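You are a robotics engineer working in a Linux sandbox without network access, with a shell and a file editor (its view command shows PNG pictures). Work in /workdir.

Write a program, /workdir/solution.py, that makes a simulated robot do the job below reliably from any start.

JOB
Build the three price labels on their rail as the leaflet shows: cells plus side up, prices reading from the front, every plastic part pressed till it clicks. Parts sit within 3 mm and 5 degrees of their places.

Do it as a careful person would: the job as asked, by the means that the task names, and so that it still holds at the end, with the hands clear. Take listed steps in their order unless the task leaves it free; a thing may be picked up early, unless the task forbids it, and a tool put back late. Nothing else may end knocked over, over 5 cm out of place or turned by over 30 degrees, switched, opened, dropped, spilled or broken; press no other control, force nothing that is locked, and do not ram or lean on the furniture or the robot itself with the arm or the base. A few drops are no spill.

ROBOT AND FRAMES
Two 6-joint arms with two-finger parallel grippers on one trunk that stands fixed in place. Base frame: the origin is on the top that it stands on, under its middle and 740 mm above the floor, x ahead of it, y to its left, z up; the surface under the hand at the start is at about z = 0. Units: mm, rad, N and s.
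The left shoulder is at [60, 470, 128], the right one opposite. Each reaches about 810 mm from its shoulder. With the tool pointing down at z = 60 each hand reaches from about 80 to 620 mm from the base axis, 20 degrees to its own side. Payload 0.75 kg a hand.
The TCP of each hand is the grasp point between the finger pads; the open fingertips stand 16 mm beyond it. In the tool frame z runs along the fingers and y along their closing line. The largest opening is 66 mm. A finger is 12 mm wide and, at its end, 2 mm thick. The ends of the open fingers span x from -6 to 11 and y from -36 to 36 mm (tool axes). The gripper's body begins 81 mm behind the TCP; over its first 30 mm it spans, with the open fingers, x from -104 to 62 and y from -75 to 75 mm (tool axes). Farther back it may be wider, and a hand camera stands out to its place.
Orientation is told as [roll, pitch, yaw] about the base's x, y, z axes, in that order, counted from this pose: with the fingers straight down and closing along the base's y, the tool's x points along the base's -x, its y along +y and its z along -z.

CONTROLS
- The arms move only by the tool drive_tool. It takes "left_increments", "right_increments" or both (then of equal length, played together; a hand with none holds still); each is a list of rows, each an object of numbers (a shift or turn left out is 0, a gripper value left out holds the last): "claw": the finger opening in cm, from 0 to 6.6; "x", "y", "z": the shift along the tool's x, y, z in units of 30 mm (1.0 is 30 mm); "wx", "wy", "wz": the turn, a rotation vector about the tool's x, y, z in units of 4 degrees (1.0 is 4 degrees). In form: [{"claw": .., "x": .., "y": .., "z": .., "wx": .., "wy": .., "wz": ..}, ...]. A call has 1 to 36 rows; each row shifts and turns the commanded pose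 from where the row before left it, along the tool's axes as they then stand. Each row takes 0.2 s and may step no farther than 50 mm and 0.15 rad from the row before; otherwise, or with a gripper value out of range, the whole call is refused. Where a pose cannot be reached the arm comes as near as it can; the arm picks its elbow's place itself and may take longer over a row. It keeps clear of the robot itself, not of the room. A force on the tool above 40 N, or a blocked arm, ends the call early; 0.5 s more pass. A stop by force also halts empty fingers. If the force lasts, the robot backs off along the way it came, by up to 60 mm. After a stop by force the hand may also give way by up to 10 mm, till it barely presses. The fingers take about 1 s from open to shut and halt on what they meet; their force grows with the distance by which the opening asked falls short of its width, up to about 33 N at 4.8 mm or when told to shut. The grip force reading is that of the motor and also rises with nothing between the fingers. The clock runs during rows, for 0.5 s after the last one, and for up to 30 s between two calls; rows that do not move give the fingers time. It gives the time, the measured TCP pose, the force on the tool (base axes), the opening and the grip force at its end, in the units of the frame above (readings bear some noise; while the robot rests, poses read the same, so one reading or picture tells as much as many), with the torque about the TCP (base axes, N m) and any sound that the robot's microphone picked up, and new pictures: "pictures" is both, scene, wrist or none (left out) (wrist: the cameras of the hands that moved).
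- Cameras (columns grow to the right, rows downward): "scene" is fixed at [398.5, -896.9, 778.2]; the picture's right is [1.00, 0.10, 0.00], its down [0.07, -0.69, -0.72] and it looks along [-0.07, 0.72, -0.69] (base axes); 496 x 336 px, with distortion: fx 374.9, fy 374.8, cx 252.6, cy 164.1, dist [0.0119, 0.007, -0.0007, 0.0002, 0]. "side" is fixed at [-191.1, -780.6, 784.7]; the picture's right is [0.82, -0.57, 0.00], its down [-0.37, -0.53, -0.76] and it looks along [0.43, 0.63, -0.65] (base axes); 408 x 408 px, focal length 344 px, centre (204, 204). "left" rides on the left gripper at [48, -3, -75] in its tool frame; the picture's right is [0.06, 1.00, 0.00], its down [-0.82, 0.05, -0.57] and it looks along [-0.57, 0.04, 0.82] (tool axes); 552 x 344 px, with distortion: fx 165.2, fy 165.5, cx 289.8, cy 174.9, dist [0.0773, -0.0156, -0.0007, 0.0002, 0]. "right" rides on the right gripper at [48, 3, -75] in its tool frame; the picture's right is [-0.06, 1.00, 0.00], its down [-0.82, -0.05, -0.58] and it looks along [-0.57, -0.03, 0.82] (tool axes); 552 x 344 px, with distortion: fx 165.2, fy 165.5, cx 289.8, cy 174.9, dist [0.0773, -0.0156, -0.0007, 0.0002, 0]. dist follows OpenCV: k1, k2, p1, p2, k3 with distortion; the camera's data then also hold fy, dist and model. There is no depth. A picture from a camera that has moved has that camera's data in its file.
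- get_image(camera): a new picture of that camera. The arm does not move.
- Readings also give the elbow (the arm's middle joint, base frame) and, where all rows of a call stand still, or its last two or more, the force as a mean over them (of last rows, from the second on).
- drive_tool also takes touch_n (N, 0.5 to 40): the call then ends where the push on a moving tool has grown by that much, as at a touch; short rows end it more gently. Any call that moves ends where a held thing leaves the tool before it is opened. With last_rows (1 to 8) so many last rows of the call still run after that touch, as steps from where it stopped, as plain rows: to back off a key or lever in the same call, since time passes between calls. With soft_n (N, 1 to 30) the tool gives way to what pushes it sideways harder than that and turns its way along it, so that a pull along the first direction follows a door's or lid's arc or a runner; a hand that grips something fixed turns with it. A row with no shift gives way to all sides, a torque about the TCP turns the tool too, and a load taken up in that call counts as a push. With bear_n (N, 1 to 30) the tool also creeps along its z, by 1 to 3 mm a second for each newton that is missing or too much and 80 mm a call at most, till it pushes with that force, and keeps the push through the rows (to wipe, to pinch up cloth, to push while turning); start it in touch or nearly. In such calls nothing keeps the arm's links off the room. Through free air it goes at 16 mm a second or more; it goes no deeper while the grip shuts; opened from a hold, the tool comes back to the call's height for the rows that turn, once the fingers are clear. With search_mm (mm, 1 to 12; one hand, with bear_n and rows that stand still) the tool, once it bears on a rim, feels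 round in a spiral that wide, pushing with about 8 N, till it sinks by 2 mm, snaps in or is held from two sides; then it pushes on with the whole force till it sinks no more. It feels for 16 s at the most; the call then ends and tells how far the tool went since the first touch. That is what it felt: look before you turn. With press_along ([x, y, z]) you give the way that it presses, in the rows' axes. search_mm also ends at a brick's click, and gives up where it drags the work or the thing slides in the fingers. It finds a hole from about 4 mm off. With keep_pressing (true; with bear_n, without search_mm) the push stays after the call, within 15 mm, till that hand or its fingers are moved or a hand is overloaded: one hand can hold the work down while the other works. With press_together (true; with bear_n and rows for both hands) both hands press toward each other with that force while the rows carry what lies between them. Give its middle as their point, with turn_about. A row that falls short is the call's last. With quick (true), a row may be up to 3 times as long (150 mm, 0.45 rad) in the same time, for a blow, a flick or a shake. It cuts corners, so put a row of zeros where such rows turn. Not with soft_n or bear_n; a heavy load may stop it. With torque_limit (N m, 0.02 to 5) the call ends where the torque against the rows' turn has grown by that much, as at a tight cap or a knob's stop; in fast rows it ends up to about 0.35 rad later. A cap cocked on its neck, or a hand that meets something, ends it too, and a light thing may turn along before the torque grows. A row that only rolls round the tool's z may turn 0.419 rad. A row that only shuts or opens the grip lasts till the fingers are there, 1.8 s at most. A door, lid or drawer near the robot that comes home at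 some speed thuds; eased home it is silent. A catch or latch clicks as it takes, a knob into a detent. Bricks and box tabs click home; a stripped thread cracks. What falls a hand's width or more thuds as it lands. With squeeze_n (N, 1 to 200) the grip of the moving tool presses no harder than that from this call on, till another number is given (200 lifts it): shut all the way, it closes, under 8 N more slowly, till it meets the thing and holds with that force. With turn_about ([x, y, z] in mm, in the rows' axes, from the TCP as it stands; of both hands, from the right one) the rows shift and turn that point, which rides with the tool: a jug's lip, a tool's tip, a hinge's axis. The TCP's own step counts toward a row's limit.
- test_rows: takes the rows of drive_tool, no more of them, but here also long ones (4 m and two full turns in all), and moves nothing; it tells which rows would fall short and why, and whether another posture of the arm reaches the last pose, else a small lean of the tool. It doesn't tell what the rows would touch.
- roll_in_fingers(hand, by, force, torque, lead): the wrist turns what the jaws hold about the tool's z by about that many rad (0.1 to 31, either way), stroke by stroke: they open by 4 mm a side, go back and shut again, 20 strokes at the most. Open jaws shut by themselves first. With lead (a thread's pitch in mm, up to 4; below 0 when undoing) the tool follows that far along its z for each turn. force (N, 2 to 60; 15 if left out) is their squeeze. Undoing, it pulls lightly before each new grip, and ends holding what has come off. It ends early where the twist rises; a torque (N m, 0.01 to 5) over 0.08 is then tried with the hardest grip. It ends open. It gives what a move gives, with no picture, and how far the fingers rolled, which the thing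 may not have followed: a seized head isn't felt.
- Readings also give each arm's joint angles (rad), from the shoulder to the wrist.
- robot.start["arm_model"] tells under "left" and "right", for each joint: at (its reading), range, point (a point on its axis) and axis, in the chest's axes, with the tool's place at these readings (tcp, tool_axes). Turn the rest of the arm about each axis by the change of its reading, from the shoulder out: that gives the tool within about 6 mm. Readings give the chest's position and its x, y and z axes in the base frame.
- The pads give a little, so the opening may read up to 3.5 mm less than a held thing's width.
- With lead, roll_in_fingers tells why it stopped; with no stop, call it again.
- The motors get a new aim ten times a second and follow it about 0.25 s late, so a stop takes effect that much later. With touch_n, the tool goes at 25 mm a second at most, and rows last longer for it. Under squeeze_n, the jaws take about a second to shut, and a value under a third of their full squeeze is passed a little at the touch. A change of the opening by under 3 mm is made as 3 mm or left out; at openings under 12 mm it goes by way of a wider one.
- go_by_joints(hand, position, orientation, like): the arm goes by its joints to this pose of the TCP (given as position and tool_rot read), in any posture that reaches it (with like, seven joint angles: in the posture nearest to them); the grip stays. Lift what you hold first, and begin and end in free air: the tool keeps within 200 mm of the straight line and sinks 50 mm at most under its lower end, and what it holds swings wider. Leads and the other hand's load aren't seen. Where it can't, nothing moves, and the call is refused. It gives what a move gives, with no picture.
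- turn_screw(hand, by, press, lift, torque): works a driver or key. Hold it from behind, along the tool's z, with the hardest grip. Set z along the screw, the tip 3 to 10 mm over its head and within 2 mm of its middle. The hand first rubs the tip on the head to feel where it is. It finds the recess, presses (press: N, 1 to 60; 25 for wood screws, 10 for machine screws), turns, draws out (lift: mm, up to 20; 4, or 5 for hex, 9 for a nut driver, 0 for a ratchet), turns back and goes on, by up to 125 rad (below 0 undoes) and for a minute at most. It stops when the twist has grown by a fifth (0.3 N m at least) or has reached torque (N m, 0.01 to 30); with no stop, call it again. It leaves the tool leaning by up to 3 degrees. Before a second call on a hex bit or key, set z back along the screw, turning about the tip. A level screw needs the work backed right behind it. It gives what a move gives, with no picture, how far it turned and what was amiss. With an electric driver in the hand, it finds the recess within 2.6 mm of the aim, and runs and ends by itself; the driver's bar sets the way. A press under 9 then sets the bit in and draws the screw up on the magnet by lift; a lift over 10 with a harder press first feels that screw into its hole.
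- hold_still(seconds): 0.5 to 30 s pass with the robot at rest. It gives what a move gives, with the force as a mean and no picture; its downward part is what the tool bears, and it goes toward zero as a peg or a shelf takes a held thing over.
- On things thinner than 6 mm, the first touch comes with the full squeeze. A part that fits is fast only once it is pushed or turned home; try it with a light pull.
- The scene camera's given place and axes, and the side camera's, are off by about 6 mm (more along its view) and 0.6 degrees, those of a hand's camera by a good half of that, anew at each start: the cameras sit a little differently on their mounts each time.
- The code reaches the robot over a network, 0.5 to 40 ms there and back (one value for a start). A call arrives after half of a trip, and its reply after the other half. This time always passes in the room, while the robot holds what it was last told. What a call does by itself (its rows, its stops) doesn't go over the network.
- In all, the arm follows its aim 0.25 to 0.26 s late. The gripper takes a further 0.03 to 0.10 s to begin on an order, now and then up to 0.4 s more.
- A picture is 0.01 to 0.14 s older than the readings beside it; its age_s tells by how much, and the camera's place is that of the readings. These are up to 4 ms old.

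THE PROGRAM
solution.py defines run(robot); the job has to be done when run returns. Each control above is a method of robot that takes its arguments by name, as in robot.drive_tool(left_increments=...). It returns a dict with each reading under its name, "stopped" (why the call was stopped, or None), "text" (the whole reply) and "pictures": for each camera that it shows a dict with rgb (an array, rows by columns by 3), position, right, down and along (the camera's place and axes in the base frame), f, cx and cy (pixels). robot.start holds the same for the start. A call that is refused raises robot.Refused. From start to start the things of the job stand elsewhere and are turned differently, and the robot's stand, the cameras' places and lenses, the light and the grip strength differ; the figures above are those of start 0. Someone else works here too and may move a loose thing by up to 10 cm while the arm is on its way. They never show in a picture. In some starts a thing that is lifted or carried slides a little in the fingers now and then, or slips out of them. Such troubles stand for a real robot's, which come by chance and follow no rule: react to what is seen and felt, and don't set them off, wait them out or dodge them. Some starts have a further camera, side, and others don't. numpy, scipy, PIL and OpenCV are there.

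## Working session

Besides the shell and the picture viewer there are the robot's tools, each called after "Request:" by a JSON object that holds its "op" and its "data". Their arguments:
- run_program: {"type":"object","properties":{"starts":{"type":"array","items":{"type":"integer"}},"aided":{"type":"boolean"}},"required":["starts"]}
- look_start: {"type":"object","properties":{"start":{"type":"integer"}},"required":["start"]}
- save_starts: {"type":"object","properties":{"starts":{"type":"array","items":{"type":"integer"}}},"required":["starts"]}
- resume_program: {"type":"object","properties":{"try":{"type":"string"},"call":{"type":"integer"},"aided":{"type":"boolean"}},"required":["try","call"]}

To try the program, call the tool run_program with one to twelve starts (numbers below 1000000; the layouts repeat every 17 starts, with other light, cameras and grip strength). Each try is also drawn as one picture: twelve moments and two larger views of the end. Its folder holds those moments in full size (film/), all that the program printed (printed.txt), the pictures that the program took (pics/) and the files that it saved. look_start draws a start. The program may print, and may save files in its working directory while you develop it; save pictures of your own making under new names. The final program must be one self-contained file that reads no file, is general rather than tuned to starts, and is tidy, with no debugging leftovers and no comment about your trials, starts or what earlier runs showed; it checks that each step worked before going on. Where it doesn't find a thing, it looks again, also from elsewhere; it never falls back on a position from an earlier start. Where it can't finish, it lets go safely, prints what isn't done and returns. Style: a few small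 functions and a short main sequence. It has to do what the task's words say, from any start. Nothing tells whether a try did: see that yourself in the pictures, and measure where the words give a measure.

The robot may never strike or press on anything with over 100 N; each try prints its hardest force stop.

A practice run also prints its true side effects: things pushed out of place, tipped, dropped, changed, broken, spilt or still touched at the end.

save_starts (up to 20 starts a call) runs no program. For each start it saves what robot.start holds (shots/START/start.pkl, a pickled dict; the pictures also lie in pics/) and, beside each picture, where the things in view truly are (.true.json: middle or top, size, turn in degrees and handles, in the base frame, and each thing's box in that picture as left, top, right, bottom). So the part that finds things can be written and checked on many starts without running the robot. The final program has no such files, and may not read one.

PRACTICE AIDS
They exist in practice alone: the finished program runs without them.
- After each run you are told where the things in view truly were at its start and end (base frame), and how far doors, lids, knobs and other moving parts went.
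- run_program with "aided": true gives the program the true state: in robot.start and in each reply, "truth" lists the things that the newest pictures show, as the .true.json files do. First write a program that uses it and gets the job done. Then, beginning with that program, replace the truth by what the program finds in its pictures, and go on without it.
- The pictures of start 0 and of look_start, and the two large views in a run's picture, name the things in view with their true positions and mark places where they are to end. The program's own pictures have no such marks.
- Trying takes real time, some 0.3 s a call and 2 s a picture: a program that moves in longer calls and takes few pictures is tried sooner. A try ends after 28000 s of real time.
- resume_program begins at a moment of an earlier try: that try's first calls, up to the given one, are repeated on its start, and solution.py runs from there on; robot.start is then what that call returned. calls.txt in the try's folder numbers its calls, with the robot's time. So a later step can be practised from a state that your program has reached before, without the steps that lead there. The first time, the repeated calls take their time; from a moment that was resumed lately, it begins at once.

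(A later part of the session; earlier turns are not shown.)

Request:
{"op": "run_program", "data": {"starts": [24,25,27,29,31,33,32,36,34,35], "aided": true}}

```text
start 24: the program ran to its end; ended at 1336 s after 1151 calls; force stops 0; side effects: none; picture: runs/033_start24/film.png
truly, at the start (base frame, mm): coin cell middle [178.0, 41.0, 19.0], turned -83.0 degrees; coin cell middle [185.0, -15.0, 19.0], turned -58.0 degrees; coin cell middle [193.0, -70.0, 19.0], turned -58.0 degrees; coin cell middle [200.0, -126.0, 19.0], turned -33.0 degrees; coin cell middle [207.0, -181.0, 19.0], turned -33.0 degrees; coin cell middle [214.0, -237.0, 19.0], turned -8.0 degrees; blue label back middle [375.0, 305.0, 9.0], turned -139.0 degrees; blue price display middle [444.0, -323.0, 6.0], turned 168.0 degrees; pink label back middle [248.0, 163.0, 9.0], turned -176.0 degrees; pink price display middle [326.0, -402.0, 6.0], turned -119.0 degrees; orange label back middle [225.0, 298.0, 9.0], turned -171.0 degrees; orange price display middle [180.0, -578.0, 6.0], turned -150.0 degrees; black end cap middle [527.0, 226.0, 9.0], turned 143.0 degrees; black end cap middle [223.0, -391.0, 9.0], turned 173.0 degrees; price rail leaflet middle [520.0, -46.0, 133.0], turned -94.0 degrees; cell holder middle [196.0, -98.0, 8.0], turned -83.0 degrees
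truly, at the end (base frame, mm): coin cell middle [330.0, 7.0, 32.0], turned -82.0 degrees; coin cell middle [330.0, -27.0, 32.0], turned -54.0 degrees; coin cell middle [330.0, -93.0, 31.0], turned -56.0 degrees; coin cell middle [330.0, -127.0, 31.0], turned -33.0 degrees; coin cell middle [330.0, -194.0, 31.0], turned -32.0 degrees; coin cell middle [330.0, -227.0, 31.0], turned -8.0 degrees; blue label back middle [330.0, -10.0, 26.0], turned -90.0 degrees; blue price display middle [330.0, -10.0, 35.0], turned -90.0 degrees; pink label back middle [330.0, -110.0, 24.0], turned -90.0 degrees; pink price display middle [330.0, -110.0, 34.0], turned -90.0 degrees; orange label back middle [330.0, -210.0, 24.0], turned -90.0 degrees; orange price display middle [330.0, -210.0, 34.0], turned -90.0 degrees; black end cap middle [330.0, 59.0, 31.0], turned -90.0 degrees; black end cap middle [330.0, -279.0, 31.0], turned 90.0 degrees; purple spout cap middle [285.0, 435.0, 7.0], turned -90.0 degrees; green banded wipes roll middle [390.0, 435.0, 51.0], turned -90.0 degrees
end cpu 74 ['orange back: it is not as it was last seen', 'cell: it does not sit right']

start 25: the program ran to its end; ended at 2182 s after 1968 calls; force stops 0; side effects: none; picture: runs/033_start25/film.png
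truly, at the start (base frame, mm): coin cell middle [250.0, -12.0, 19.0], turned -88.0 degrees; coin cell middle [252.0, -68.0, 19.0], turned -63.0 degrees; coin cell middle [254.0, -124.0, 19.0], turned -63.0 degrees; coin cell middle [256.0, -180.0, 19.0], turned -38.0 degrees; coin cell middle [258.0, -236.0, 19.0], turned -38.0 degrees; coin cell middle [259.0, -292.0, 19.0], turned -13.0 degrees; blue label back middle [201.0, 85.0, 9.0], turned -125.0 degrees; blue price display middle [434.0, -499.0, 6.0], turned 25.0 degrees; pink label back middle [314.0, 106.0, 9.0], turned -60.0 degrees; pink price display middle [124.0, -317.0, 6.0], turned 133.0 degrees; orange label back middle [364.0, 248.0, 9.0], turned -16.0 degrees; orange price display middle [427.0, -188.0, 6.0], turned -116.0 degrees; black end cap middle [422.0, -68.0, 9.0], turned -67.0 degrees; black end cap middle [264.0, -445.0, 9.0], turned 60.0 degrees; cell holder middle [255.0, -152.0, 8.0], turned -88.0 degrees; price rail leaflet middle [600.0, -119.0, 133.0], turned -87.0 degrees
truly, at the end (base frame, mm): coin cell middle [330.0, -44.0, 32.0], turned 1.0 degrees; coin cell middle [330.0, -77.0, 32.0], turned -59.0 degrees; coin cell middle [330.0, -143.0, 31.0], turned -61.0 degrees; coin cell middle [330.0, -177.0, 31.0], turned -37.0 degrees; coin cell middle [209.0, -210.0, 16.0], turned 15.0 degrees; coin cell middle [333.0, -245.0, 25.0], turned -14.0 degrees; blue label back middle [330.0, -60.0, 26.0], turned -90.0 degrees; blue price display middle [434.0, -499.0, 6.0], turned 25.0 degrees; pink label back middle [330.0, -160.0, 24.0], turned -90.0 degrees; pink price display middle [124.0, -317.0, 6.0], turned 133.0 degrees; orange label back middle [209.0, -227.0, 9.0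], turned -93.0 degrees; orange price display middle [427.0, -188.0, 6.0], turned -116.0 degrees; black end cap middle [422.0, -68.0, 9.0], turned -67.0 degrees; black end cap middle [264.0, -445.0, 9.0], turned 60.0 degrees; yellow spout cap middle [285.0, 475.0, 7.0], turned -90.0 degrees; purple banded wipes roll middle [390.0, 475.0, 51.0], turned 50.0 degrees
end cpu 103 ['cell: it does not sit right', 'cell: it is not held well', 'cell: it does not go in', 'cell: it is not as it was last seen', 'cell: it does not go in', 'cell: it is not as it was last seen', 'cell: it does not sit right', 'cell: it does not go in']

start 27: the program ran to its end; ended at 2025 s after 1718 calls; force stops 0; side effects: none; picture: runs/033_start27/film.png
truly, at the start (base frame, mm): coin cell middle [173.0, 38.0, 19.0], turned -72.0 degrees; coin cell middle [190.0, -15.0, 19.0], turned -47.0 degrees; coin cell middle [208.0, -68.0, 19.0], turned -47.0 degrees; coin cell middle [225.0, -122.0, 19.0], turned -22.0 degrees; coin cell middle [242.0, -175.0, 19.0], turned -22.0 degrees; coin cell middle [259.0, -228.0, 19.0], turned 3.0 degrees; blue label back middle [438.0, 112.0, 9.0], turned -78.0 degrees; blue price display middle [262.0, -459.0, 6.0], turned 43.0 degrees; pink label back middle [203.0, 310.0, 9.0], turned 26.0 degrees; pink price display middle [342.0, -332.0, 6.0], turned 165.0 degrees; orange label back middle [560.0, 250.0, 9.0], turned -120.0 degrees; orange price display middle [560.0, -344.0, 6.0], turned 84.0 degrees; black end cap middle [389.0, 308.0, 9.0], turned 104.0 degrees; black end cap middle [409.0, -18.0, 9.0], turned -36.0 degrees; cell holder middle [216.0, -95.0, 8.0], turned -72.0 degrees; price rail leaflet middle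 [608.0, -42.0, 133.0], turned -91.0 degrees
truly, at the end (base frame, mm): coin cell middle [330.0, 107.0, 31.0], turned -73.0 degrees; coin cell middle [330.0, 74.0, 31.0], turned -48.0 degrees; coin cell middle [330.0, 7.0, 31.0], turned -47.0 degrees; coin cell middle [330.0, -27.0, 31.0], turned 2.0 degrees; coin cell middle [330.0, -94.0, 31.0], turned -23.0 degrees; coin cell middle [330.0, -127.0, 31.0], turned 4.0 degrees; blue label back middle [330.0, 90.0, 24.0], turned 90.0 degrees; blue price display middle [330.0, 90.0, 34.0], turned -90.0 degrees; pink label back middle [330.0, -10.0, 24.0], turned -90.0 degrees; pink price display middle [330.0, -10.0, 34.0], turned -90.0 degrees; orange label back middle [330.0, -110.0, 24.0], turned 90.0 degrees; orange price display middle [330.0, -110.0, 34.0], turned -90.0 degrees; black end cap middle [330.0, 159.0, 31.0], turned 90.0 degrees; black end cap middle [330.0, -179.0, 31.0], turned -90.0 degrees; purple spout cap middle [285.0, 535.0, 7.0], turned -90.0 degrees; green banded wipes roll middle [390.0, 535.0, 51.0], turned -90.0 degrees
end cpu 89 ['orange back: something is in the way', 'cell: it does not go in', 'cell: it does not go in']

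start 29: the program ran to its end; ended at 1600 s after 1354 calls; force stops 0; side effects: none; picture: runs/033_start29/film.png
truly, at the start (base frame, mm): coin cell middle [157.0, 71.0, 19.0], turned -102.0 degrees; coin cell middle [146.0, 16.0, 19.0], turned -77.0 degrees; coin cell middle [134.0, -39.0, 19.0], turned -77.0 degrees; coin cell middle [123.0, -93.0, 19.0], turned -52.0 degrees; coin cell middle [112.0, -148.0, 19.0], turned -52.0 degrees; coin cell middle [100.0, -203.0, 19.0], turned -27.0 degrees; blue label back middle [336.0, -77.0, 9.0], turned -75.0 degrees; blue price display middle [355.0, -459.0, 6.0], turned 13.0 degrees; pink label back middle [185.0, 186.0, 9.0], turned -146.0 degrees; pink price display middle [346.0, -351.0, 6.0], turned 8.0 degrees; orange label back middle [293.0, 283.0, 9.0], turned -94.0 degrees; orange price display middle [360.0, -218.0, 6.0], turned 0.0 degrees; black end cap middle [174.0, 291.0, 9.0], turned 174.0 degrees; black end cap middle [186.0, -514.0, 9.0], turned -37.0 degrees; price rail leaflet middle [529.0, -123.0, 133.0], turned -89.0 degrees; cell holder middle [129.0, -66.0, 8.0], turned -102.0 degrees
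truly, at the end (base frame, mm): coin cell middle [230.0, 7.0, 31.0], turned -102.0 degrees; coin cell middle [230.0, -27.0, 31.0], turned -78.0 degrees; coin cell middle [230.0, -94.0, 31.0], turned -11.0 degrees; coin cell middle [230.0, -127.0, 31.0], turned -30.0 degrees; coin cell middle [230.0, -194.0, 32.0], turned -29.0 degrees; coin cell middle [230.0, -227.0, 31.0], turned -6.0 degrees; blue label back middle [230.0, -10.0, 24.0], turned -90.0 degrees; blue price display middle [230.0, -10.0, 34.0], turned -90.0 degrees; pink label back middle [230.0, -110.0, 24.0], turned -90.0 degrees; pink price display middle [230.0, -110.0, 34.0], turned -90.0 degrees; orange label back middle [230.0, -210.0, 24.0], turned -90.0 degrees; orange price display middle [230.0, -210.0, 34.0], turned -90.0 degrees; black end cap middle [230.0, 59.0, 31.0], turned 90.0 degrees; black end cap middle [230.0, -279.0, 31.0], turned 90.0 degrees; green banded wipes roll middle [290.0, 435.0, 51.0], turned -90.0 degrees; purple banded wipes roll middle [290.0, 525.0, 51.0], turned 50.0 degrees
end cpu 92 ['pink back: something is in the way', 'cell: it does not sit right', 'blue display: there is no room for the fingers', 'pink display: it is not as it was last seen']

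start 31: the program ran to its end; ended at 1194 s after 983 calls; force stops 0; side effects: none; picture: runs/033_start31/film.png
truly, at the start (base frame, mm): coin cell middle [267.0, 203.0, 19.0], turned -95.0 degrees; coin cell middle [261.0, 148.0, 19.0], turned -70.0 degrees; coin cell middle [256.0, 92.0, 19.0], turned -70.0 degrees; coin cell middle [251.0, 36.0, 19.0], turned -45.0 degrees; coin cell middle [246.0, -20.0, 19.0], turned -45.0 degrees; coin cell middle [241.0, -75.0, 19.0], turned -20.0 degrees; blue label back middle [428.0, 297.0, 9.0], turned 59.0 degrees; blue price display middle [551.0, -375.0, 6.0], turned -144.0 degrees; pink label back middle [457.0, 165.0, 9.0], turned -163.0 degrees; pink price display middle [217.0, -441.0, 6.0], turned 114.0 degrees; orange label back middle [247.0, 335.0, 9.0], turned 85.0 degrees; orange price display middle [345.0, -270.0, 6.0], turned 23.0 degrees; black end cap middle [130.0, 111.0, 9.0], turned -155.0 degrees; black end cap middle [427.0, -120.0, 9.0], turned 88.0 degrees; cell holder middle [254.0, 64.0, 8.0], turned -95.0 degrees; price rail leaflet middle [626.0, -34.0, 133.0], turned -89.0 degrees
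truly, at the end (base frame, mm): coin cell middle [330.0, 107.0, 31.0], turned -97.0 degrees; coin cell middle [330.0, 74.0, 31.0], turned -75.0 degrees; coin cell middle [330.0, 7.0, 31.0], turned -72.0 degrees; coin cell middle [330.0, -26.0, 31.0], turned -45.0 degrees; coin cell middle [330.0, -94.0, 31.0], turned -46.0 degrees; coin cell middle [330.0, -127.0, 31.0], turned -20.0 degrees; blue label back middle [330.0, 90.0, 24.0], turned -90.0 degrees; blue price display middle [330.0, 90.0, 34.0], turned -90.0 degrees; pink label back middle [330.0, -10.0, 24.0], turned -90.0 degrees; pink price display middle [330.0, -10.0, 34.0], turned -90.0 degrees; orange label back middle [330.0, -110.0, 24.0], turned -90.0 degrees; orange price display middle [330.0, -110.0, 34.0], turned -90.0 degrees; black end cap middle [330.0, 159.0, 31.0], turned 90.0 degrees; black end cap middle [330.0, -179.0, 31.0], turned -90.0 degrees; purple spout cap middle [285.0, 535.0, 7.0], turned -90.0 degrees; green banded wipes roll middle [390.0, 535.0, 51.0], turned -90.0 degrees
end cpu 74 []

start 33: the program ran to its end; ended at 1317 s after 1103 calls; force stops 0; side effects: none; picture: runs/033_start33/film.png
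truly, at the start (base frame, mm): coin cell middle [233.0, 180.0, 19.0], turned -102.0 degrees; coin cell middle [221.0, 125.0, 19.0], turned -77.0 degrees; coin cell middle [209.0, 70.0, 19.0], turned -77.0 degrees; coin cell middle [197.0, 16.0, 19.0], turned -52.0 degrees; coin cell middle [184.0, -39.0, 19.0], turned -52.0 degrees; coin cell middle [172.0, -94.0, 19.0], turned -27.0 degrees; blue label back middle [367.0, 463.0, 9.0], turned 44.0 degrees; blue price display middle [434.0, -60.0, 6.0], turned -30.0 degrees; pink label back middle [453.0, 170.0, 9.0], turned 79.0 degrees; pink price display middle [277.0, -369.0, 6.0], turned -174.0 degrees; orange label back middle [381.0, 344.0, 9.0], turned 163.0 degrees; orange price display middle [496.0, -233.0, 6.0], turned 170.0 degrees; black end cap middle [210.0, 278.0, 9.0], turned -23.0 degrees; black end cap middle [71.0, -86.0, 9.0], turned 133.0 degrees; cell holder middle [203.0, 43.0, 8.0], turned -102.0 degrees; price rail leaflet middle [612.0, 94.0, 133.0], turned -93.0 degrees
truly, at the end (base frame, mm): coin cell middle [330.0, 157.0, 31.0], turned -103.0 degrees; coin cell middle [330.0, 124.0, 31.0], turned -79.0 degrees; coin cell middle [330.0, 57.0, 31.0], turned -78.0 degrees; coin cell middle [330.0, 24.0, 32.0], turned -54.0 degrees; coin cell middle [330.0, -44.0, 31.0], turned -53.0 degrees; coin cell middle [330.0, -77.0, 31.0], turned -28.0 degrees; blue label back middle [330.0, 140.0, 24.0], turned -90.0 degrees; blue price display middle [330.0, 140.0, 34.0], turned -90.0 degrees; pink label back middle [330.0, 40.0, 24.0], turned -90.0 degrees; pink price display middle [330.0, 40.0, 34.0], turned -90.0 degrees; orange label back middle [330.0, -60.0, 24.0], turned -90.0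 degrees; orange price display middle [330.0, -60.0, 34.0], turned -90.0 degrees; black end cap middle [330.0, 209.0, 31.0], turned -90.0 degrees; black end cap middle [330.0, -129.0, 31.0], turned -90.0 degrees; purple spout cap middle [285.0, 585.0, 7.0], turned -90.0 degrees; green banded wipes roll middle [390.0, 585.0, 51.0], turned -90.0 degrees
end cpu 74 ['orange back: it is not held well', 'orange back: it is not as it was last seen']

start 32: the program ran to its end; ended at 1757 s after 1493 calls; force stops 1, the hardest at 41 N; side effects: none; picture: runs/033_start32/film.png
truly, at the start (base frame, mm): coin cell middle [190.0, 108.0, 19.0], turned -94.0 degrees; coin cell middle [185.0, 52.0, 19.0], turned -69.0 degrees; coin cell middle [181.0, -4.0, 19.0], turned -69.0 degrees; coin cell middle [177.0, -59.0, 19.0], turned -44.0 degrees; coin cell middle [173.0, -115.0, 19.0], turned -44.0 degrees; coin cell middle [169.0, -171.0, 19.0], turned -19.0 degrees; blue label back middle [320.0, 212.0, 9.0], turned -180.0 degrees; blue price display middle [439.0, -352.0, 6.0], turned 164.0 degrees; pink label back middle [439.0, 1.0, 9.0], turned -157.0 degrees; pink price display middle [239.0, -343.0, 6.0], turned 0.0 degrees; orange label back middle [471.0, 252.0, 9.0], turned -126.0 degrees; orange price display middle [423.0, -192.0, 6.0], turned -104.0 degrees; black end cap middle [66.0, 128.0, 9.0], turned -74.0 degrees; black end cap middle [105.0, -183.0, 9.0], turned -165.0 degrees; cell holder middle [179.0, -32.0, 8.0], turned -94.0 degrees; price rail leaflet middle [606.0, -110.0, 133.0], turned -91.0 degrees
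truly, at the end (base frame, mm): coin cell middle [330.0, 57.0, 31.0], turned -99.0 degrees; coin cell middle [330.0, 24.0, 31.0], turned -71.0 degrees; coin cell middle [330.0, -43.0, 32.0], turned -70.0 degrees; coin cell middle [330.0, -76.0, 32.0], turned -30.0 degrees; coin cell middle [329.0, -155.0, 25.0], turned -70.0 degrees; coin cell middle [333.0, -131.0, 25.0], turned -7.0 degrees; blue label back middle [330.0, 40.0, 24.0], turned 90.0 degrees; blue price display middle [439.0, -352.0, 6.0], turned 164.0 degrees; pink label back middle [330.0, -60.0, 26.0], turned 90.0 degrees; pink price display middle [239.0, -343.0, 6.0], turned 0.0 degrees; orange label back middle [274.0, -144.0, 12.0], turned -103.0 degrees; orange price display middle [423.0, -192.0, 6.0], turned -104.0 degrees; black end cap middle [66.0, 128.0, 9.0], turned -74.0 degrees; black end cap middle [105.0, -183.0, 9.0], turned -165.0 degrees; purple spout cap middle [285.0, 485.0, 7.0], turned -90.0 degrees; green banded wipes roll middle [390.0, 485.0, 51.0], turned -90.0 degrees
end cpu 93 ['cell: it does not sit right', 'cell: it is not held well', 'cell: the fingers do not get down beside it', 'cell: it does not sit right', 'cell: it does not go in', 'cell: it does not go in', 'cell: it is not as it was last seen', 'cell: it does not sit right']

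start 36: the program ran to its end; ended at 2961 s after 2568 calls; force stops 0; side effects: none; picture: runs/033_start36/film.png
truly, at the start (base frame, mm): coin cell middle [125.0, -101.0, 19.0], turned -79.0 degrees; coin cell middle [136.0, -156.0, 19.0], turned -54.0 degrees; coin cell middle [147.0, -211.0, 19.0], turned -54.0 degrees; coin cell middle [158.0, -266.0, 19.0], turned -29.0 degrees; coin cell middle [169.0, -321.0, 19.0], turned -29.0 degrees; coin cell middle [180.0, -376.0, 19.0], turned -4.0 degrees; blue label back middle [201.0, 203.0, 9.0], turned -55.0 degrees; blue price display middle [368.0, -348.0, 6.0], turned 103.0 degrees; pink label back middle [312.0, 135.0, 9.0], turned 96.0 degrees; pink price display middle [236.0, -508.0, 6.0], turned -105.0 degrees; orange label back middle [122.0, 28.0, 9.0], turned 92.0 degrees; orange price display middle [468.0, -468.0, 6.0], turned -128.0 degrees; black end cap middle [379.0, -105.0, 9.0], turned -77.0 degrees; black end cap middle [380.0, -226.0, 9.0], turned 38.0 degrees; purple banded wipes roll middle [340.0, 475.0, 51.0], turned 50.0 degrees; green banded wipes roll middle [340.0, 385.0, 51.0], turned -90.0 degrees
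truly, at the end (base frame, mm): coin cell middle [59.0, -236.0, 3.0], turned 11.0 degrees; coin cell middle [280.0, -43.0, 32.0], turned -32.0 degrees; coin cell middle [280.0, -76.0, 32.0], turned 3.0 degrees; coin cell middle [280.0, -143.0, 31.0], turned -29.0 degrees; coin cell middle [280.0, -322.0, 39.0], turned 122.0 degrees; coin cell middle [280.0, -177.0, 31.0], turned 41.0 degrees; blue label back middle [280.0, -60.0, 26.0], turned -90.0 degrees; blue price display middle [368.0, -348.0, 6.0], turned 103.0 degrees; pink label back middle [280.0, -160.0, 24.0], turned 90.0 degrees; pink price display middle [236.0, -508.0, 6.0], turned -105.0 degrees; orange label back middle [280.0, -306.0, 30.0], turned -90.0 degrees; orange price display middle [468.0, -468.0, 6.0], turned -128.0 degrees; black end cap middle [379.0, -105.0, 9.0], turned -77.0 degrees; black end cap middle [380.0, -226.0, 9.0], turned 38.0 degrees; purple banded wipes roll middle [340.0, 475.0, 51.0], turned 50.0 degrees; green banded wipes roll middle [340.0, 385.0, 51.0], turned -90.0 degrees
end cpu 116 ['cell: it does not go in', 'cell: it is not as it was last seen', 'cell: it is not as it was last seen', 'cell: it does not sit right', 'cell: it does not go in', 'cell: it is not as it was last seen', 'cell: it does not go in', 'cell: it is not as it was last seen']

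start 34: the program ran to its end; ended at 1437 s after 1201 calls; force stops 0; side effects: none; picture: runs/033_start34/film.png
truly, at the start (base frame, mm): coin cell middle [250.0, 18.0, 19.0], turned -94.0 degrees; coin cell middle [247.0, -38.0, 19.0], turned -69.0 degrees; coin cell middle [243.0, -94.0, 19.0], turned -69.0 degrees; coin cell middle [239.0, -150.0, 19.0], turned -44.0 degrees; coin cell middle [236.0, -206.0, 19.0], turned -44.0 degrees; coin cell middle [232.0, -262.0, 19.0], turned -19.0 degrees; blue label back middle [130.0, 102.0, 9.0], turned -127.0 degrees; blue price display middle [547.0, -460.0, 6.0], turned -169.0 degrees; pink label back middle [453.0, 68.0, 9.0], turned 15.0 degrees; pink price display middle [462.0, -181.0, 6.0], turned -144.0 degrees; orange label back middle [259.0, 148.0, 9.0], turned 112.0 degrees; orange price display middle [293.0, -373.0, 6.0], turned 179.0 degrees; black end cap middle [434.0, 222.0, 9.0], turned 145.0 degrees; black end cap middle [438.0, -303.0, 9.0], turned -175.0 degrees; cell holder middle [241.0, -122.0, 8.0], turned -94.0 degrees; price rail leaflet middle [630.0, -122.0, 133.0], turned -90.0 degrees
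truly, at the end (base frame, mm): coin cell middle [330.0, 7.0, 31.0], turned -96.0 degrees; coin cell middle [330.0, -27.0, 31.0], turned -68.0 degrees; coin cell middle [330.0, -94.0, 31.0], turned -49.0 degrees; coin cell middle [330.0, -127.0, 31.0], turned -43.0 degrees; coin cell middle [330.0, -194.0, 31.0], turned -43.0 degrees; coin cell middle [330.0, -227.0, 31.0], turned -17.0 degrees; blue label back middle [330.0, -10.0, 24.0], turned 90.0 degrees; blue price display middle [330.0, -10.0, 34.0], turned -90.0 degrees; pink label back middle [330.0, -110.0, 24.0], turned -90.0 degrees; pink price display middle [330.0, -110.0, 34.0], turned -90.0 degrees; orange label back middle [330.0, -210.0, 24.0], turned 90.0 degrees; orange price display middle [330.0, -210.0, 34.0], turned -90.0 degrees; black end cap middle [330.0, 59.0, 31.0], turned 90.0 degrees; black end cap middle [330.0, -279.0, 31.0], turned -90.0 degrees; purple spout cap middle [285.0, 435.0, 7.0], turned -90.0 degrees; yellow spout cap middle [285.0, 525.0, 7.0], turned -90.0 degrees
end cpu 75 ['cell: it does not go in']

start 35: the program ran to its end; ended at 1771 s after 1503 calls; force stops 0; side effects: none; picture: runs/033_start35/film.png
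truly, at the start (base frame, mm): coin cell middle [199.0, 108.0, 19.0], turned -90.0 degrees; coin cell middle [200.0, 52.0, 19.0], turned -65.0 degrees; coin cell middle [200.0, -4.0, 19.0], turned -65.0 degrees; coin cell middle [200.0, -60.0, 19.0], turned -40.0 degrees; coin cell middle [200.0, -116.0, 19.0], turned -40.0 degrees; coin cell middle [201.0, -172.0, 19.0], turned -15.0 degrees; blue label back middle [435.0, 27.0, 9.0], turned -2.0 degrees; blue price display middle [209.0, -318.0, 6.0], turned 90.0 degrees; pink label back middle [255.0, 272.0, 9.0], turned -89.0 degrees; pink price display middle [545.0, -296.0, 6.0], turned -91.0 degrees; orange label back middle [444.0, 263.0, 9.0], turned -71.0 degrees; orange price display middle [312.0, -375.0, 6.0], turned 64.0 degrees; black end cap middle [465.0, 100.0, 9.0], turned 73.0 degrees; black end cap middle [253.0, -197.0, 9.0], turned -11.0 degrees; cell holder middle [200.0, -32.0, 8.0], turned -90.0 degrees; price rail leaflet middle [623.0, 20.0, 133.0], turned -93.0 degrees
truly, at the end (base frame, mm): coin cell middle [330.0, 57.0, 31.0], turned -89.0 degrees; coin cell middle [330.0, 23.0, 31.0], turned -65.0 degrees; coin cell middle [471.0, -230.0, 16.0], turned 169.0 degrees; coin cell middle [441.0, -217.0, 16.0], turned -132.0 degrees; coin cell middle [330.0, -93.0, 25.0], turned -58.0 degrees; coin cell middle [326.0, -77.0, 28.0], turned -9.0 degrees; blue label back middle [330.0, 40.0, 24.0], turned 90.0 degrees; blue price display middle [209.0, -318.0, 6.0], turned 90.0 degrees; pink label back middle [456.0, -223.0, 9.0], turned 154.0 degrees; pink price display middle [545.0, -296.0, 6.0], turned -91.0 degrees; orange label back middle [330.0, -160.0, 24.0], turned -90.0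 degrees; orange price display middle [312.0, -375.0, 6.0], turned 64.0 degrees; black end cap middle [465.0, 100.0, 9.0], turned 73.0 degrees; black end cap middle [253.0, -197.0, 9.0], turned -11.0 degrees; purple spout cap middle [285.0, 485.0, 7.0], turned -90.0 degrees; green banded wipes roll middle [390.0, 485.0, 51.0], turned -90.0 degrees
end cpu 95 ['cell: it does not sit right', 'cell: it does not sit right', 'cell: it does not sit right', 'cell: it does not go in', 'cell: it does not sit right', 'cell: it is not held well', 'cell: it is not as it was last seen', 'cell: it does not sit right']
```

```bash
cd /workdir; for s in 24 25 27 29 31 32 33 34 35 36; do echo == $s; awk '/plan cell/{p=1} /plan .* display/{p=0} p' runs/033_start$s/out.txt | grep -E 'seat [lr] |TRUTH|^cell|CHECK' | cut -c1-100 | awk '/seat/{printf "%s", $0; next} /TRUTH/{print $0; next} /^cell/{print}' | sed 's/  */ /g; s/w6[0-9.]* .*TRUTH/ T/' | head -9; done
```

```text
== 24
 #387 seat r 1 [-0.18 -0.31 0.11 2.53 0.28 -0. ] 1.00/48  T [330.0, 6.0, 31.0] -81.0 0 [28.0, 33.0]
 #450 seat r 1 [-0.03 -0.09 0.16 4.1 -0.78 0. ] 1.00/48  T [330.0, -27.0, 31.0] -56.0 2 [28.0, 34.0]
 #452 seat r 1 [-0.13 -0.08 0.13 4.09 -0.05 -0. ] 1.00/48  T [330.0, -27.0, 31.0] -56.0 2 [28.0, 34.0]
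cell: it does not sit right
 #579 seat r 1 [-0.3 -0.26 0.04 1.99 0. 0. ] 1.00/48  T [330.0, -27.0, 32.0] -54.0 0 [29.0, 34.0]
 #647 seat r 1 [-0.3 -0.32 -0.03 0.91 0.95 0. ] 1.00/48  T [330.0, -93.0, 31.0] -56.0 0 [28.0, 33.0]
 #707 seat r 1 [-0.13 -0.28 0.08 2.09 0.57 -0. ] 1.00/48  T [330.0, -127.0, 31.0] -33.0 1 [28.0, 34.0]
 #762 seat r 1 [ 0.09 -0.46 -0.01 1.08 0.05 -0. ] 1.00/48  T [330.0, -194.0, 31.0] -32.0 0 [28.0, 33.0]
 #824 seat r 1 [ 0.39 -0.34 0.06 1.11 -0.18 -0. ] 1.00/48  T [330.0, -227.0, 31.0] -8.0 0 [28.0, 33.0]
== 25
 #439 seat r 1 [-0.08 -0.14 0.23 5.15 -0.78 0. ] 1.00/48  T [330.0, -44.0, 31.0] -88.0 3 [28.0, 35.0]
 #441 seat r 1 [-0.09 -0.11 0.2 5.58 -0.74 0. ] 1.00/48  T [330.0, -44.0, 31.0] -88.0 3 [28.0, 35.0]
cell: it does not sit right
cell: it is not held well
cell: it does not go in
cell: it is not as it was last seen
cell: it does not go in
cell: it is not as it was last seen
 #907 seat r 1 [-0.02 -0.17 0.22 3.37 -0.19 -0. ] 1.00/48  T [330.0, -44.0, 32.0] 2.0 0 [29.0, 35.0]
== 27
 #488 seat l 1 [-0. 0.45 0.16 1.54 2.2 -0. ] 1.00/48  T [330.0, 107.0, 31.0] -74.0 4 [28.0, 35.0]
 #558 seat l 1 [-0.33 0.01 0.09 -1.08 0.45 -0. ] 1.00/48  T [330.0, 74.0, 31.0] -48.0 1 [28.0, 34.0]
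cell: it does not go in
 #920 seat l 1 [-0.13 0.36 0.06 -2.25 0.87 0. ] 1.00/48  T [330.0, 7.0, 31.0] -47.0 0 [28.0, 33.0]
cell: it does not go in
 #1244 seat r 1 [-0.15 -0.37 0.08 0.2 2.39 -0. ] 1.00/48  T [330.0, -27.0, 31.0] 2.0 3 [28.0, 35.0]
 #1306 seat r 1 [ 0.09 -0.81 0.07 0.86 0.7 -0. ] 1.00/48  T [330.0, -94.0, 31.0] -23.0 0 [28.0, 33.0]
 #1368 seat r 1 [-0.23 -0.45 0.13 1.48 0.52 -0. ] 1.00/48  T [330.0, -127.0, 31.0] 4.0 0 [28.0, 33.0]
== 29
 #482 seat l 1 [-0.02 0.18 0.09 -3. 0.09 0. ] 1.00/48  T [230.0, 7.0, 31.0] -102.0 0 [28.0, 33.0]
 #578 seat l 1 [ 0.13 0.14 0.17 -4.98 -0.58 0. ] 1.00/48  T [230.0, -26.0, 31.0] -78.0 3 [28.0, 34.0]
 #580 seat l 1 [ 0.1 0.12 0.12 -4.96 -0.13 -0. ] 1.00/48  T [230.0, -26.0, 31.0] -78.0 3 [28.0, 34.0]
cell: it does not sit right
 #649 seat r 1 [-0.1 -0.23 0.13 2.58 0.57 0. ] 1.00/48  T [230.0, -27.0, 31.0] -79.0 0 [29.0, 34.0]
 #712 seat r 1 [-0.23 -0.65 -0.05 0.37 0.01 -0. ] 1.00/48  T [230.0, -94.0, 31.0] -11.0 0 [28.0, 33.0]
 #775 seat r 1 [ 0.23 -0.42 -0.01 -0.13 0.35 0. ] 1.00/48  T [230.0, -127.0, 31.0] -30.0 1 [28.0, 34.0]
 #842 seat r 1 [-0.07 -0.09 0.14 4.78 0.78 -0. ] 1.00/48  T [230.0, -194.0, 32.0] -30.0 3 [28.0, 35.0]
 #844 seat r 1 [-0.08 -0.25 0.09 2.73 0.52 0. ] 1.00/48  T [230.0, -194.0, 32.0] -30.0 3 [28.0, 35.0]
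== 31
 #320 seat l 1 [-0.12 0.46 0.09 -1.86 0.22 0. ] 1.00/48  T [330.0, 107.0, 31.0] -97.0 1 [28.0, 34.0]
 #388 seat l 1 [-0.07 0.48 0.04 -1.29 0.93 -0. ] 1.00/48  T [330.0, 74.0, 31.0] -75.0 0 [28.0, 33.0]
 #455 seat l 1 [-0.04 0.33 0.04 -0.81 0.51 0. ] 1.00/48  T [330.0, 7.0, 31.0] -71.0 2 [28.0, 34.0]
 #525 seat r 1 [ 0. -0.35 0.01 1.24 0.12 -0. ] 1.00/48  T [330.0, -26.0, 31.0] -45.0 0 [28.0, 33.0]
 #592 seat r 1 [-0.3 -0.47 -0.02 1.75 1.13 -0. ] 1.00/48  T [330.0, -94.0, 31.0] -45.0 0 [28.0, 33.0]
 #652 seat r 1 [-0.2 -0.48 0. 1.66 0.69 0. ] 1.00/48  T [330.0, -127.0, 31.0] -20.0 0 [28.0, 33.0]
== 32
 #379 seat l 1 [-0.03 0.16 0.16 -3.38 0.68 -0. ] 1.00/48  T [330.0, 57.0, 31.0] -99.0 2 [28.0, 34.0]
 #381 seat l 1 [-0.08 0.25 0.12 -2.98 0.16 0. ] 1.00/48  T [330.0, 57.0, 31.0] -99.0 2 [28.0, 34.0]
 #447 seat l 1 [ 0.05 0.41 0.12 0.44 1.87 -0. ] 1.00/48  T [330.0, 24.0, 31.0] -71.0 4 [28.0, 35.0]
 #511 seat r 1 [-0.12 -0.49 0.11 -1.33 2.35 -0. ] 1.00/48  T [330.0, -44.0, 31.0] -70.0 4 [28.0, 35.0]
 #576 seat r 1 [ 0.11 -0.32 0.12 3.63 0.26 -0. ] 1.00/48  T [330.0, -77.0, 31.0] -44.0 2 [28.0, 34.0]
 #578 seat r 1 [ 0.11 -0.3 0.12 3.44 -0.26 -0. ] 1.00/48  T [330.0, -77.0, 31.0] -44.0 2 [28.0, 34.0]
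cell: it does not sit right
cell: it is not held well
cell: the fingers do not get down beside it
== 33
 #380 seat l 1 [-0.35 0.55 0.08 -1.87 0.28 -0. ] 1.00/48  T [330.0, 157.0, 31.0] -102.0 0 [28.0, 33.0]
 #538 seat l 1 [-0.34 0.05 0.13 -3.07 1.47 -0. ] 1.00/48  T [330.0, 124.0, 31.0] -79.0 1 [28.0, 34.0]
 #599 seat l 1 [-0.02 0.44 0.02 1.04 2.44 -0. ] 1.00/48  T [330.0, 57.0, 31.0] -78.0 4 [28.0, 35.0]
 #668 seat l 1 [-0.19 0.2 0.06 -4.08 0.7 -0. ] 1.00/48  T [330.0, 24.0, 32.0] -54.0 4 [28.0, 35.0]
 #670 seat l 1 [-0.15 0.26 0.06 -3.06 0.19 0. ] 1.00/48  T [330.0, 24.0, 32.0] -54.0 4 [28.0, 35.0]
 #736 seat r 1 [ 0.16 -0.45 0.07 0.05 0.29 0. ] 1.00/48  T [330.0, -44.0, 31.0] -53.0 3 [28.0, 35.0]
 #810 seat r 1 [-0.24 -0.28 0.01 3.43 0.87 -0. ] 1.00/48  T [330.0, -77.0, 31.0] -28.0 2 [28.0, 34.0]
 #812 seat r 1 [-0.29 -0.33 0.02 2.43 0.63 -0. ] 1.00/48  T [330.0, -77.0, 31.0] -28.0 2 [28.0, 34.0]
== 34
 #342 seat l 1 [0.08 0.45 0.09 1.91 0.28 0. ] 1.00/48  T [330.0, 7.0, 31.0] -96.0 4 [28.0, 35.0]
 #405 seat r 1 [-0.15 -0.31 0.08 0.08 0.27 0. ] 1.00/48  T [330.0, -27.0, 31.0] -68.0 3 [28.0, 35.0]
cell: it does not go in
 #757 seat r 1 [-0.15 -0.57 0.02 -0.03 0.9 -0. ] 1.00/48  T [330.0, -94.0, 31.0] -49.0 4 [28.0, 35.0]
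 #816 seat r 1 [ 0.07 -0.44 0.03 3.28 0.55 -0. ] 1.00/48  T [330.0, -127.0, 31.0] -43.0 2 [28.0, 34.0]
 #885 seat r 1 [-0.01 -0.51 0.04 2.75 0.47 0. ] 1.00/48  T [330.0, -194.0, 31.0] -43.0 1 [28.0, 34.0]
 #941 seat r 1 [ 0.08 -0.38 0.02 2.22 0.37 0. ] 1.00/48  T [330.0, -227.0, 31.0] -17.0 0 [28.0, 34.0]
== 35
 #409 seat l 1 [-0.12 0.63 0.04 -1.14 1.91 0. ] 1.00/48  T [330.0, 57.0, 31.0] -89.0 0 [28.0, 33.0]
 #473 seat l 1 [ 0.19 -0.22 0.12 -2.88 0.39 -0. ] 1.00/48  T [330.0, 23.0, 31.0] -65.0 2 [28.0, 34.0]
 #544 seat r 1 [ 0.06 -0.28 0.14 4.29 0.51 -0. ] 1.00/48  T [330.0, -44.0, 31.0] -64.0 3 [28.0, 35.0]
 #546 seat r 1 [ 0.07 -0.28 0.04 3.54 -0.55 0. ] 1.00/48  T [330.0, -44.0, 31.0] -64.0 3 [28.0, 35.0]
cell: it does not sit right
 #641 seat r 1 [-0.18 0.61 0.22 4.41 2.92 0. ] 1.00/48  T [330.0, -43.0, 33.0] -55.0 3 [30.0, 36.0]
 #643 seat r 1 [-0.17 0.49 0.16 3.74 2.13 0. ] 1.00/48  T [330.0, -43.0, 33.0] -55.0 3 [30.0, 36.0]
cell: it does not sit right
 #713 seat r 1 [-0.11 0.19 0.14 2.45 -0.12 0. ] 1.00/48  T [330.0, -44.0, 32.0] -75.0 1 [30.0, 35.0]
== 36
cell: it does not go in
cell: it is not as it was last seen
cell: it is not as it was last seen
 #660 seat r 1 [ 0.12 -0.18 0.19 0.79 -0.55 0. ] 1.00/48  T [280.0, -44.0, 31.0] -32.0 3 [28.0, 34.0]
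 #721 seat r 1 [ 0. 0.25 0.21 5.11 -0.24 -0. ] 1.00/48  T [280.0, -76.0, 31.0] -54.0 3 [28.0, 35.0]
 #723 seat r 1 [ 0.04 0.2 0.17 4.5 -0.03 -0. ] 1.00/48  T [280.0, -76.0, 31.0] -54.0 3 [28.0, 35.0]
cell: it does not sit right
cell: it does not go in
cell: it is not as it was last seen
```

```bash
cd /workdir; awk '/CHECKPOINT s5/{p=1} /CHECKPOINT s6/{p=0} p' runs/033_start27/out.txt | sed 's/  */ /g; s/ rail.*//' | cut -c1-130 | head -70
```

```text
CHECKPOINT s5 558
 plan cell right [0. 0.] [0. 0.] seat 0.3
 #569 sight r 1 [ 0.15 -1.56 -0.05 0. 0. 0. ] 1.00/48 w66.0
 #571 sight r 1 [-0.07 0.04 0.12 0. 0. 0. ] 1.00/48 w66.0
 down [ 1.83 0.25 2.06 -0.3 1.21 -0.1 ] [-1.0, -5.1, 0.9]
 #586 hold r 1 [ 0.09 -0.06 -0.01 -1.74 0.01 0. ] 0.93/28 w22.9
 #590 hold r 1 [-0.3 0.03 -0. -0. -0.06 -0. ] 0.77/24 w22.9
 #596 hold r 1 [-0.25 0.14 0.02 1.39 -0.07 0. ] 0.78/25 w22.9
 lowered 1.2 [0.81 3.2 3.16 9.57 0.16 0.03] [0.6, 0.5, 9.7]
 pressed [ 0.08 -0.94 3.11 8.06 0.16 0.29] [2.1, 5.3, 13.0]
 pressed [ 0.26 -1.06 2.94 7.4 -0.17 0.24] [1.6, 4.5, 13.9]
 pressed [ 0.31 -1.26 2.96 6.83 -0.39 0.2 ] [2.5, 7.4, 12.1]
 pressed [ 0.41 -1.24 2.91 6.3 -0.82 0.21] [1.8, 4.4, 12.4]
 #645 hold r 1 [-0.01 0.37 0. 1.08 -0.04 0. ] 0.74/23 w22.9
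 #650 hold r 1 [-0.06 -0.09 -0.02 -2.37 0. -0. ] 0.87/27 w22.9
 lowered 1.4 [-0.43 0.97 3.38 9.23 0.45 -0.05] [0.9, 1.9, 8.8]
 pressed [ 0.22 -1.02 2.92 8.22 -0.03 0.42] [0.1, 3.3, 11.9]
 pressed [ 0.11 -1.02 2.98 8. -0.47 0.3 ] [2.3, 6.1, 12.6]
 pressed [ 0.2 -1.12 3.02 7.41 -0.82 0.39] [2.0, 6.4, 11.5]
 pressed [ 0.19 -1.13 2.96 6.71 -1.21 0.54] [2.4, 5.2, 10.9]
 #707 hold r 1 [ 0.06 -0.06 0.01 0.79 0. 0. ] 0.87/26 w22.9
 #711 hold r 1 [-0.03 0.1 -0. -0.02 -0.04 -0. ] 0.75/24 w22.9
 lowered 1.0 [0.03 1.76 3.03 9.35 0.16 0.03] [-4.4, -7.0, 6.2]
 pressed [ 0.33 -2.03 2.81 8.05 -0.01 0.17] [1.3, 2.5, 14.2]
 pressed [-0.02 -2.57 2.6 7.32 -0.15 0.31] [0.8, 3.3, 13.8]
 pressed [-0.04 -2.84 2.74 6.86 -0.51 0.2 ] [0.6, 2.3, 12.8]
 pressed [-0.16 -3.12 2.68 6.37 -0.83 0.36] [1.0, 2.6, 12.8]
 #761 hold r 1 [ 0.09 0.85 -0.02 -2.5 0.01 -0. ] 0.81/26 w22.9
 #763 hold r 1 [ 0.01 -0.16 -0. 0.19 -0.04 -0. ] 0.69/22 w22.9
 lowered 1.3 [0.85 2.67 3.32 9.28 0.42 0.11] [-0.5, -0.3, 6.3]
 pressed [-0.08 0.36 3.17 8.23 0.29 0.27] [2.9, 6.6, 11.7]
 pressed [ 0.06 -0.99 3.19 7.3 -0.23 0.46] [5.2, 8.7, 12.8]
 pressed [ 0.16 -5.29 3.53 5.96 -0.33 0.27] [0.0, 1.2, 12.6]
 pressed [ 0.29 -6.84 3.69 5.29 -0.3 0.13] [1.6, 3.8, 14.4]
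cell: it does not go in
 plan cell left [3.14 0. ] [0. 0.] seat 0.1
 #864 sight l 1 [ 0.09 0.39 -0.05 0. 0. 0. ] 1.00/48 w66.0
 #866 sight l 1 [-0.04 0.1 0.08 0. 0. 0. ] 1.00/48 w66.0
 down [0.24 0.2 0.78 0.01 0.37 0.05] [-0.7, 0.7, 0.6]
 #882 hold l 1 [-0.07 0.77 0. -1.04 0.01 0. ] 0.87/27 w22.9
 #886 hold l 1 [-0. 0.21 0.01 -1.06 0. 0. ] 0.80/24 w22.9
 #890 hold l 1 [-0.05 -0.2 0. -0.47 0.01 -0. ] 0.97/30 w22.9
 lowered 0.5 [-0.36 -1.32 2.48 -9.52 0.47 0.01] [-2.2, 3.9, 1.0]
 pressed [-0.22 0.68 0.53 -8.58 0.06 0.11] [1.3, -2.8, 10.8]
 pressed [-0.21 0.63 0.46 -8.05 -0.16 -0.27] [0.6, -2.6, 10.2]
 #920 seat l 1 [-0.13 0.36 0.06 -2.25 0.87 0. ] 1.00/48 w66.0
 TRUTH [330.0, 7.0, 31.0] -47.0 0 [28.0, 33.0]
```

```bash
cd /workdir; awk '/CHECKPOINT s5/{p=1} /CHECKPOINT s6/{p=0} p' runs/033_start34/out.txt | sed 's/  */ /g; s/ rail.*//' | cut -c1-130 | head -50; awk '/CHECKPOINT s3/{p=1} /CHECKPOINT s4/{p=0} p' runs/033_start36/out.txt | sed 's/  */ /g; s/ rail.*//' | cut -c1-130 | head -60
```

```text
CHECKPOINT s5 405
 plan cell right [0. 0.] [0. 0.] seat 0.1
 #413 sight r 1 [0.57 0.2 0.29 0.03 0.01 0. ] 1.00/48 w66.0
 #415 sight r 1 [-0.02 -0.15 0.1 0. 0. 0. ] 1.00/48 w66.0
 down [-0.14 -0.32 1.28 -0.14 0.47 0.05] [-0.6, -1.7, 1.3]
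 #428 hold r 1 [-0.02 0.06 -0.02 -1.9 -0.02 -0. ] 1.00/31 w23.0
 #432 hold r 1 [ 0.07 -0.33 -0. -0.01 -0.03 -0. ] 0.94/29 w23.0
 #435 hold r 1 [ 0.07 -0.14 0.05 3.07 0.04 -0. ] 1.00/31 w23.0
 lowered 1.1 [0.15 2.47 3.14 9.35 0.28 0.11] [-2.7, -2.0, 8.7]
 pressed [ 0.17 -1.52 2.74 7.56 0.11 0.29] [1.8, 2.5, 16.1]
 pressed [-0.02 -1.57 2.71 7. -0.13 0.24] [-0.7, 3.2, 14.6]
 pressed [ 0.04 -1.73 2.69 6.34 -0.49 0.26] [3.2, 6.6, 12.5]
 pressed [-0.04 -1.76 2.5 5.49 -0.69 0.27] [2.0, 6.8, 14.9]
 #485 hold r 1 [-0.04 0.46 -0.01 -1.46 -0.02 -0. ] 0.74/23 w23.0
 #489 hold r 1 [ 0.06 -0.34 0.01 1.8 0.05 -0. ] 0.97/29 w23.0
 lowered 1.1 [0.58 1.48 3.13 9.11 1.1 0.09] [-2.6, -2.2, 9.7]
 pressed [ 0.34 -1.43 2.79 7.62 1.01 0.16] [-1.1, 0.1, 15.7]
 pressed [ 0.01 -1.57 2.49 6.73 0.72 0.37] [0.1, 3.8, 13.7]
 pressed [ 0.15 -1.7 2.39 5.86 0.47 0.41] [-1.3, 2.0, 13.8]
 pressed [-0.21 -2.44 2.3 4.93 0.26 0.54] [-1.4, 1.1, 14.7]
 #548 hold r 1 [ 0.11 0.22 -0. -1.52 0.04 -0. ] 0.77/23 w23.0
 #552 hold r 1 [0.17 0.59 0. 0.06 0.05 0. ] 0.77/24 w23.0
 lowered 1.4 [0.17 1.8 3.39 9.72 0.87 0.19] [-5.6, -6.2, 8.9]
 pressed [ 1.07 -2.04 3.01 8.43 0.58 0.15] [-0.2, 0.6, 15.9]
 pressed [ 0.73 -2.36 2.95 8.02 0.49 -0.03] [1.9, 4.6, 15.4]
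 pressed [ 0.38 -2.65 2.9 7.33 0.57 0.12] [0.3, 2.0, 14.0]
 pressed [ 0.12 -2.77 2.58 6.5 0.35 0.37] [0.4, 3.9, 14.0]
 #602 hold r 1 [ 0.12 -0.37 -0.01 -1.36 0.03 0. ] 0.77/24 w23.0
 #608 hold r 1 [-0.07 -0.84 0.04 3.27 -0.01 0. ] 0.97/30 w23.0
 lowered 0.9 [-0.44 1.61 2.89 9.27 0.59 -0.3 ] [-1.8, -2.7, 1.4]
 pressed [ 0.32 -1.65 2.15 7.9 0.15 0.17] [-1.1, 1.5, 16.9]
 pressed [ 0.03 -1.89 2.12 7.38 -0.09 0.09] [1.8, 4.5, 17.0]
 pressed [ 0.18 -1.9 2.12 6.57 -0.34 0.34] [1.3, 5.4, 17.7]
 pressed [ 0.14 -1.92 2.13 5.72 -0.68 0.33] [2.2, 5.8, 17.1]
cell: it does not go in
 plan cell right [0. 0.] [ 0. -0.39] seat 0.4
 #694 sight r 1 [0.48 2.58 0.1 0. 0. 0. ] 1.00/48 w65.7
 #696 sight r 1 [ 0.06 -0.32 0.12 0. 0. 0. ] 1.00/48 w65.7
 down [-0.82 0.15 -0.52 0.24 0.19 -0.13] [-1.0, -5.0, 12.7]
 #718 hold r 1 [ 0.13 0.56 0.05 3.72 0.04 -0. ] 0.94/29 w23.0
 #722 hold r 1 [ 0.01 0.89 -0. -1.19 0.02 0. ] 0.83/25 w23.0
 #726 hold r 1 [ 0.1 -1.1 0. 0.73 0.07 -0. ] 1.00/30 w23.0
 lowered 0.6 [-0.28 1.29 2.63 9.87 0.39 -0.01] [-1.5, -2.8, 0.6]
 pressed [-0.53 -1.42 -0.29 8.55 0.04 0.31] [4.2, 6.8, 9.3]
 pressed [-0.21 -1.7 -0.29 7.93 -0.57 -0.16] [2.3, 3.4, 16.0]
 #757 seat r 1 [-0.15 -0.57 0.02 -0.03 0.9 -0. ] 1.00/48 w66.0
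 TRUTH [330.0, -94.0, 31.0] -49.0 4 [28.0, 35.0]
CHECKPOINT s3 315
 plan cell right [0. 0.] [ 0. -0.79] seat 1.2
 #323 sight r 1 [-0.22 0.33 0.01 0.03 -0. -0. ] 1.00/48 w65.9
 #325 sight r 1 [ 0.12 -0.16 0.14 0. 0. 0. ] 1.00/48 w65.9
 down [ 1.41 -0.83 1.85 0.46 0.82 -0.01] [-1.1, -2.3, -0.3]
 #337 hold r 1 [0.04 0.21 0.02 1.32 0.02 0. ] 0.93/28 w22.9
 #341 hold r 1 [ 0.25 -0.25 -0.01 -1.61 0.05 0. ] 0.90/28 w22.9
 #346 hold r 1 [ 0.05 -0.17 0.01 1.19 0. -0. ] 0.84/26 w22.9
 lowered 0.7 [ 0.33 2.14 2.68 9.35 -0.04 -0.09] [-2.4, -3.6, 2.6]
 pressed [-0.36 -0.57 2.36 8.1 -0.18 0.2 ] [1.6, 3.6, 13.1]
 pressed [-0.27 -0.65 2.31 7.41 -0.47 0.23] [0.8, 4.5, 11.7]
 pressed [-0.67 -1.09 2.43 6.53 -0.87 0.3 ] [1.2, 5.4, 12.4]
 pressed [-0.13 -2.78 2.43 5.46 -1.42 0.54] [1.9, 7.8, 10.1]
 #397 hold r 1 [ 0.18 0.73 -0. -1.62 0.04 0. ] 0.80/24 w22.9
 #401 hold r 1 [0.17 0.06 0.01 0.6 0.05 0. ] 0.81/25 w22.9
 lowered 1.0 [ 0.31 2.2 2.94 9.54 0.14 -0.08] [-0.4, -2.4, 1.3]
 pressed [ 0.12 -1.23 2.79 8.2 -0.04 0.07] [2.2, 4.2, 13.6]
 pressed [ 0.4 -1.33 2.71 7.42 -0.33 0.09] [3.7, 8.2, 15.1]
 pressed [ 0.17 -1.65 2.73 6.54 -0.59 0.39] [1.8, 5.7, 13.1]
 pressed [ 0.16 -2.18 2.74 5.67 -0.92 0.4 ] [4.4, 9.4, 13.4]
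 #450 hold r 1 [-0.1 0.17 -0.01 -0.84 -0.02 0. ] 0.87/27 w22.9
 #453 hold r 1 [ 0.18 0.2 0.01 0.55 0.03 -0. ] 0.78/25 w22.9
 lowered 1.0 [ 0.76 2.38 2.94 9.31 0.15 -0.27] [-1.3, -1.5, 2.4]
 pressed [ 0.15 -2.36 2.32 7.41 0.22 0.18] [0.1, 0.3, 15.8]
 pressed [ 0.07 -2.63 2.36 6.7 0.27 0.12] [-0.5, 1.9, 12.6]
 pressed [ 0.14 -2.7 2.19 6.03 0.07 0.18] [2.8, 5.0, 14.1]
 pressed [ 0.13 -2.83 2.2 5.17 -0.26 0.11] [1.8, 3.7, 13.0]
 #492 hold r 1 [ 0.08 -0.17 -0.02 -1.43 0.01 0. ] 0.77/24 w22.9
 #499 hold r 1 [0.07 0.69 0.04 1.85 0.02 0. ] 0.75/24 w22.9
 lowered 0.8 [-1.16 1.57 2.73 9. 0.32 0.31] [-2.7, -2.5, 2.4]
 pressed [-1.65 0.79 2.59 7.95 -0.28 0.38] [2.6, 6.5, 13.3]
 pressed [-1.97 0.75 2.78 7.12 -1.12 0.82] [1.2, 6.9, 12.6]
 pressed [-6.79 -1.57 2.56 5.42 -1.48 0.85] [-2.1, 2.5, 14.8]
 pressed [-7.46 -2.07 2.68 4.17 -3.19 0.87] [0.9, 5.9, 14.2]
cell: it does not go in
 plan cell right [0. 0.] [0. 0.] seat 0.4
 #576 sight r 1 [ 0.27 -0.18 0.13 0. 0. -30. ] 1.00/48 w65.9 norail 0.92/35
cell: it is not as it was last seen
 plan cell left [3.14 0. ] [0. 0.] seat 0.5
 #587 sight l 1 [ 0.2 -0.33 -0.27 0. 0. 0. ] 1.00/48 w65.9
 untracked [0. 0. 0.15 0. 0. 0. ] 0.0 False
 #589 sight l 0 0.00/0 w65.9
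cell: it is not as it was last seen
 plan cell right [0. 0.] [ 0. -0.39] seat 0.6
 #600 sight r 1 [-0.01 0.34 0.03 0.03 -0.01 -0. ] 1.00/48 w65.9
 #602 sight r 1 [ 0.21 -0.25 0.11 0. 0. 0. ] 1.00/48 w65.9
 down [-0.51 -0.04 1.73 0.13 0.57 -0.05] [-0.2, 0.4, 1.3]
 #615 hold r 1 [-0.04 0.81 0.03 2.08 0.02 -0. ] 0.97/29 w22.9
 #619 hold r 1 [-0.13 0.42 -0. -0.7 -0.03 -0. ] 0.97/29 w22.9
 #622 hold r 1 [ 0.06 -0.66 0.01 1.12 0.04 -0. ] 1.00/29 w22.9
 lowered 0.4 [0.22 0.99 2.41 8.83 0.23 0.17] [0.3, -0.8, 1.6]
 pressed [ 0.29 -1.19 1.25 7.78 0.04 0.2 ] [2.5, 6.2, 13.9]
 pressed [ 0.09 -1.53 1.01 6.93 -0.27 0.36] [1.4, 5.2, 12.1]
 #660 seat r 1 [ 0.12 -0.18 0.19 0.79 -0.55 0. ] 1.00/48 w65.7
 TRUTH [280.0, -44.0, 31.0] -32.0 3 [28.0, 34.0]
```

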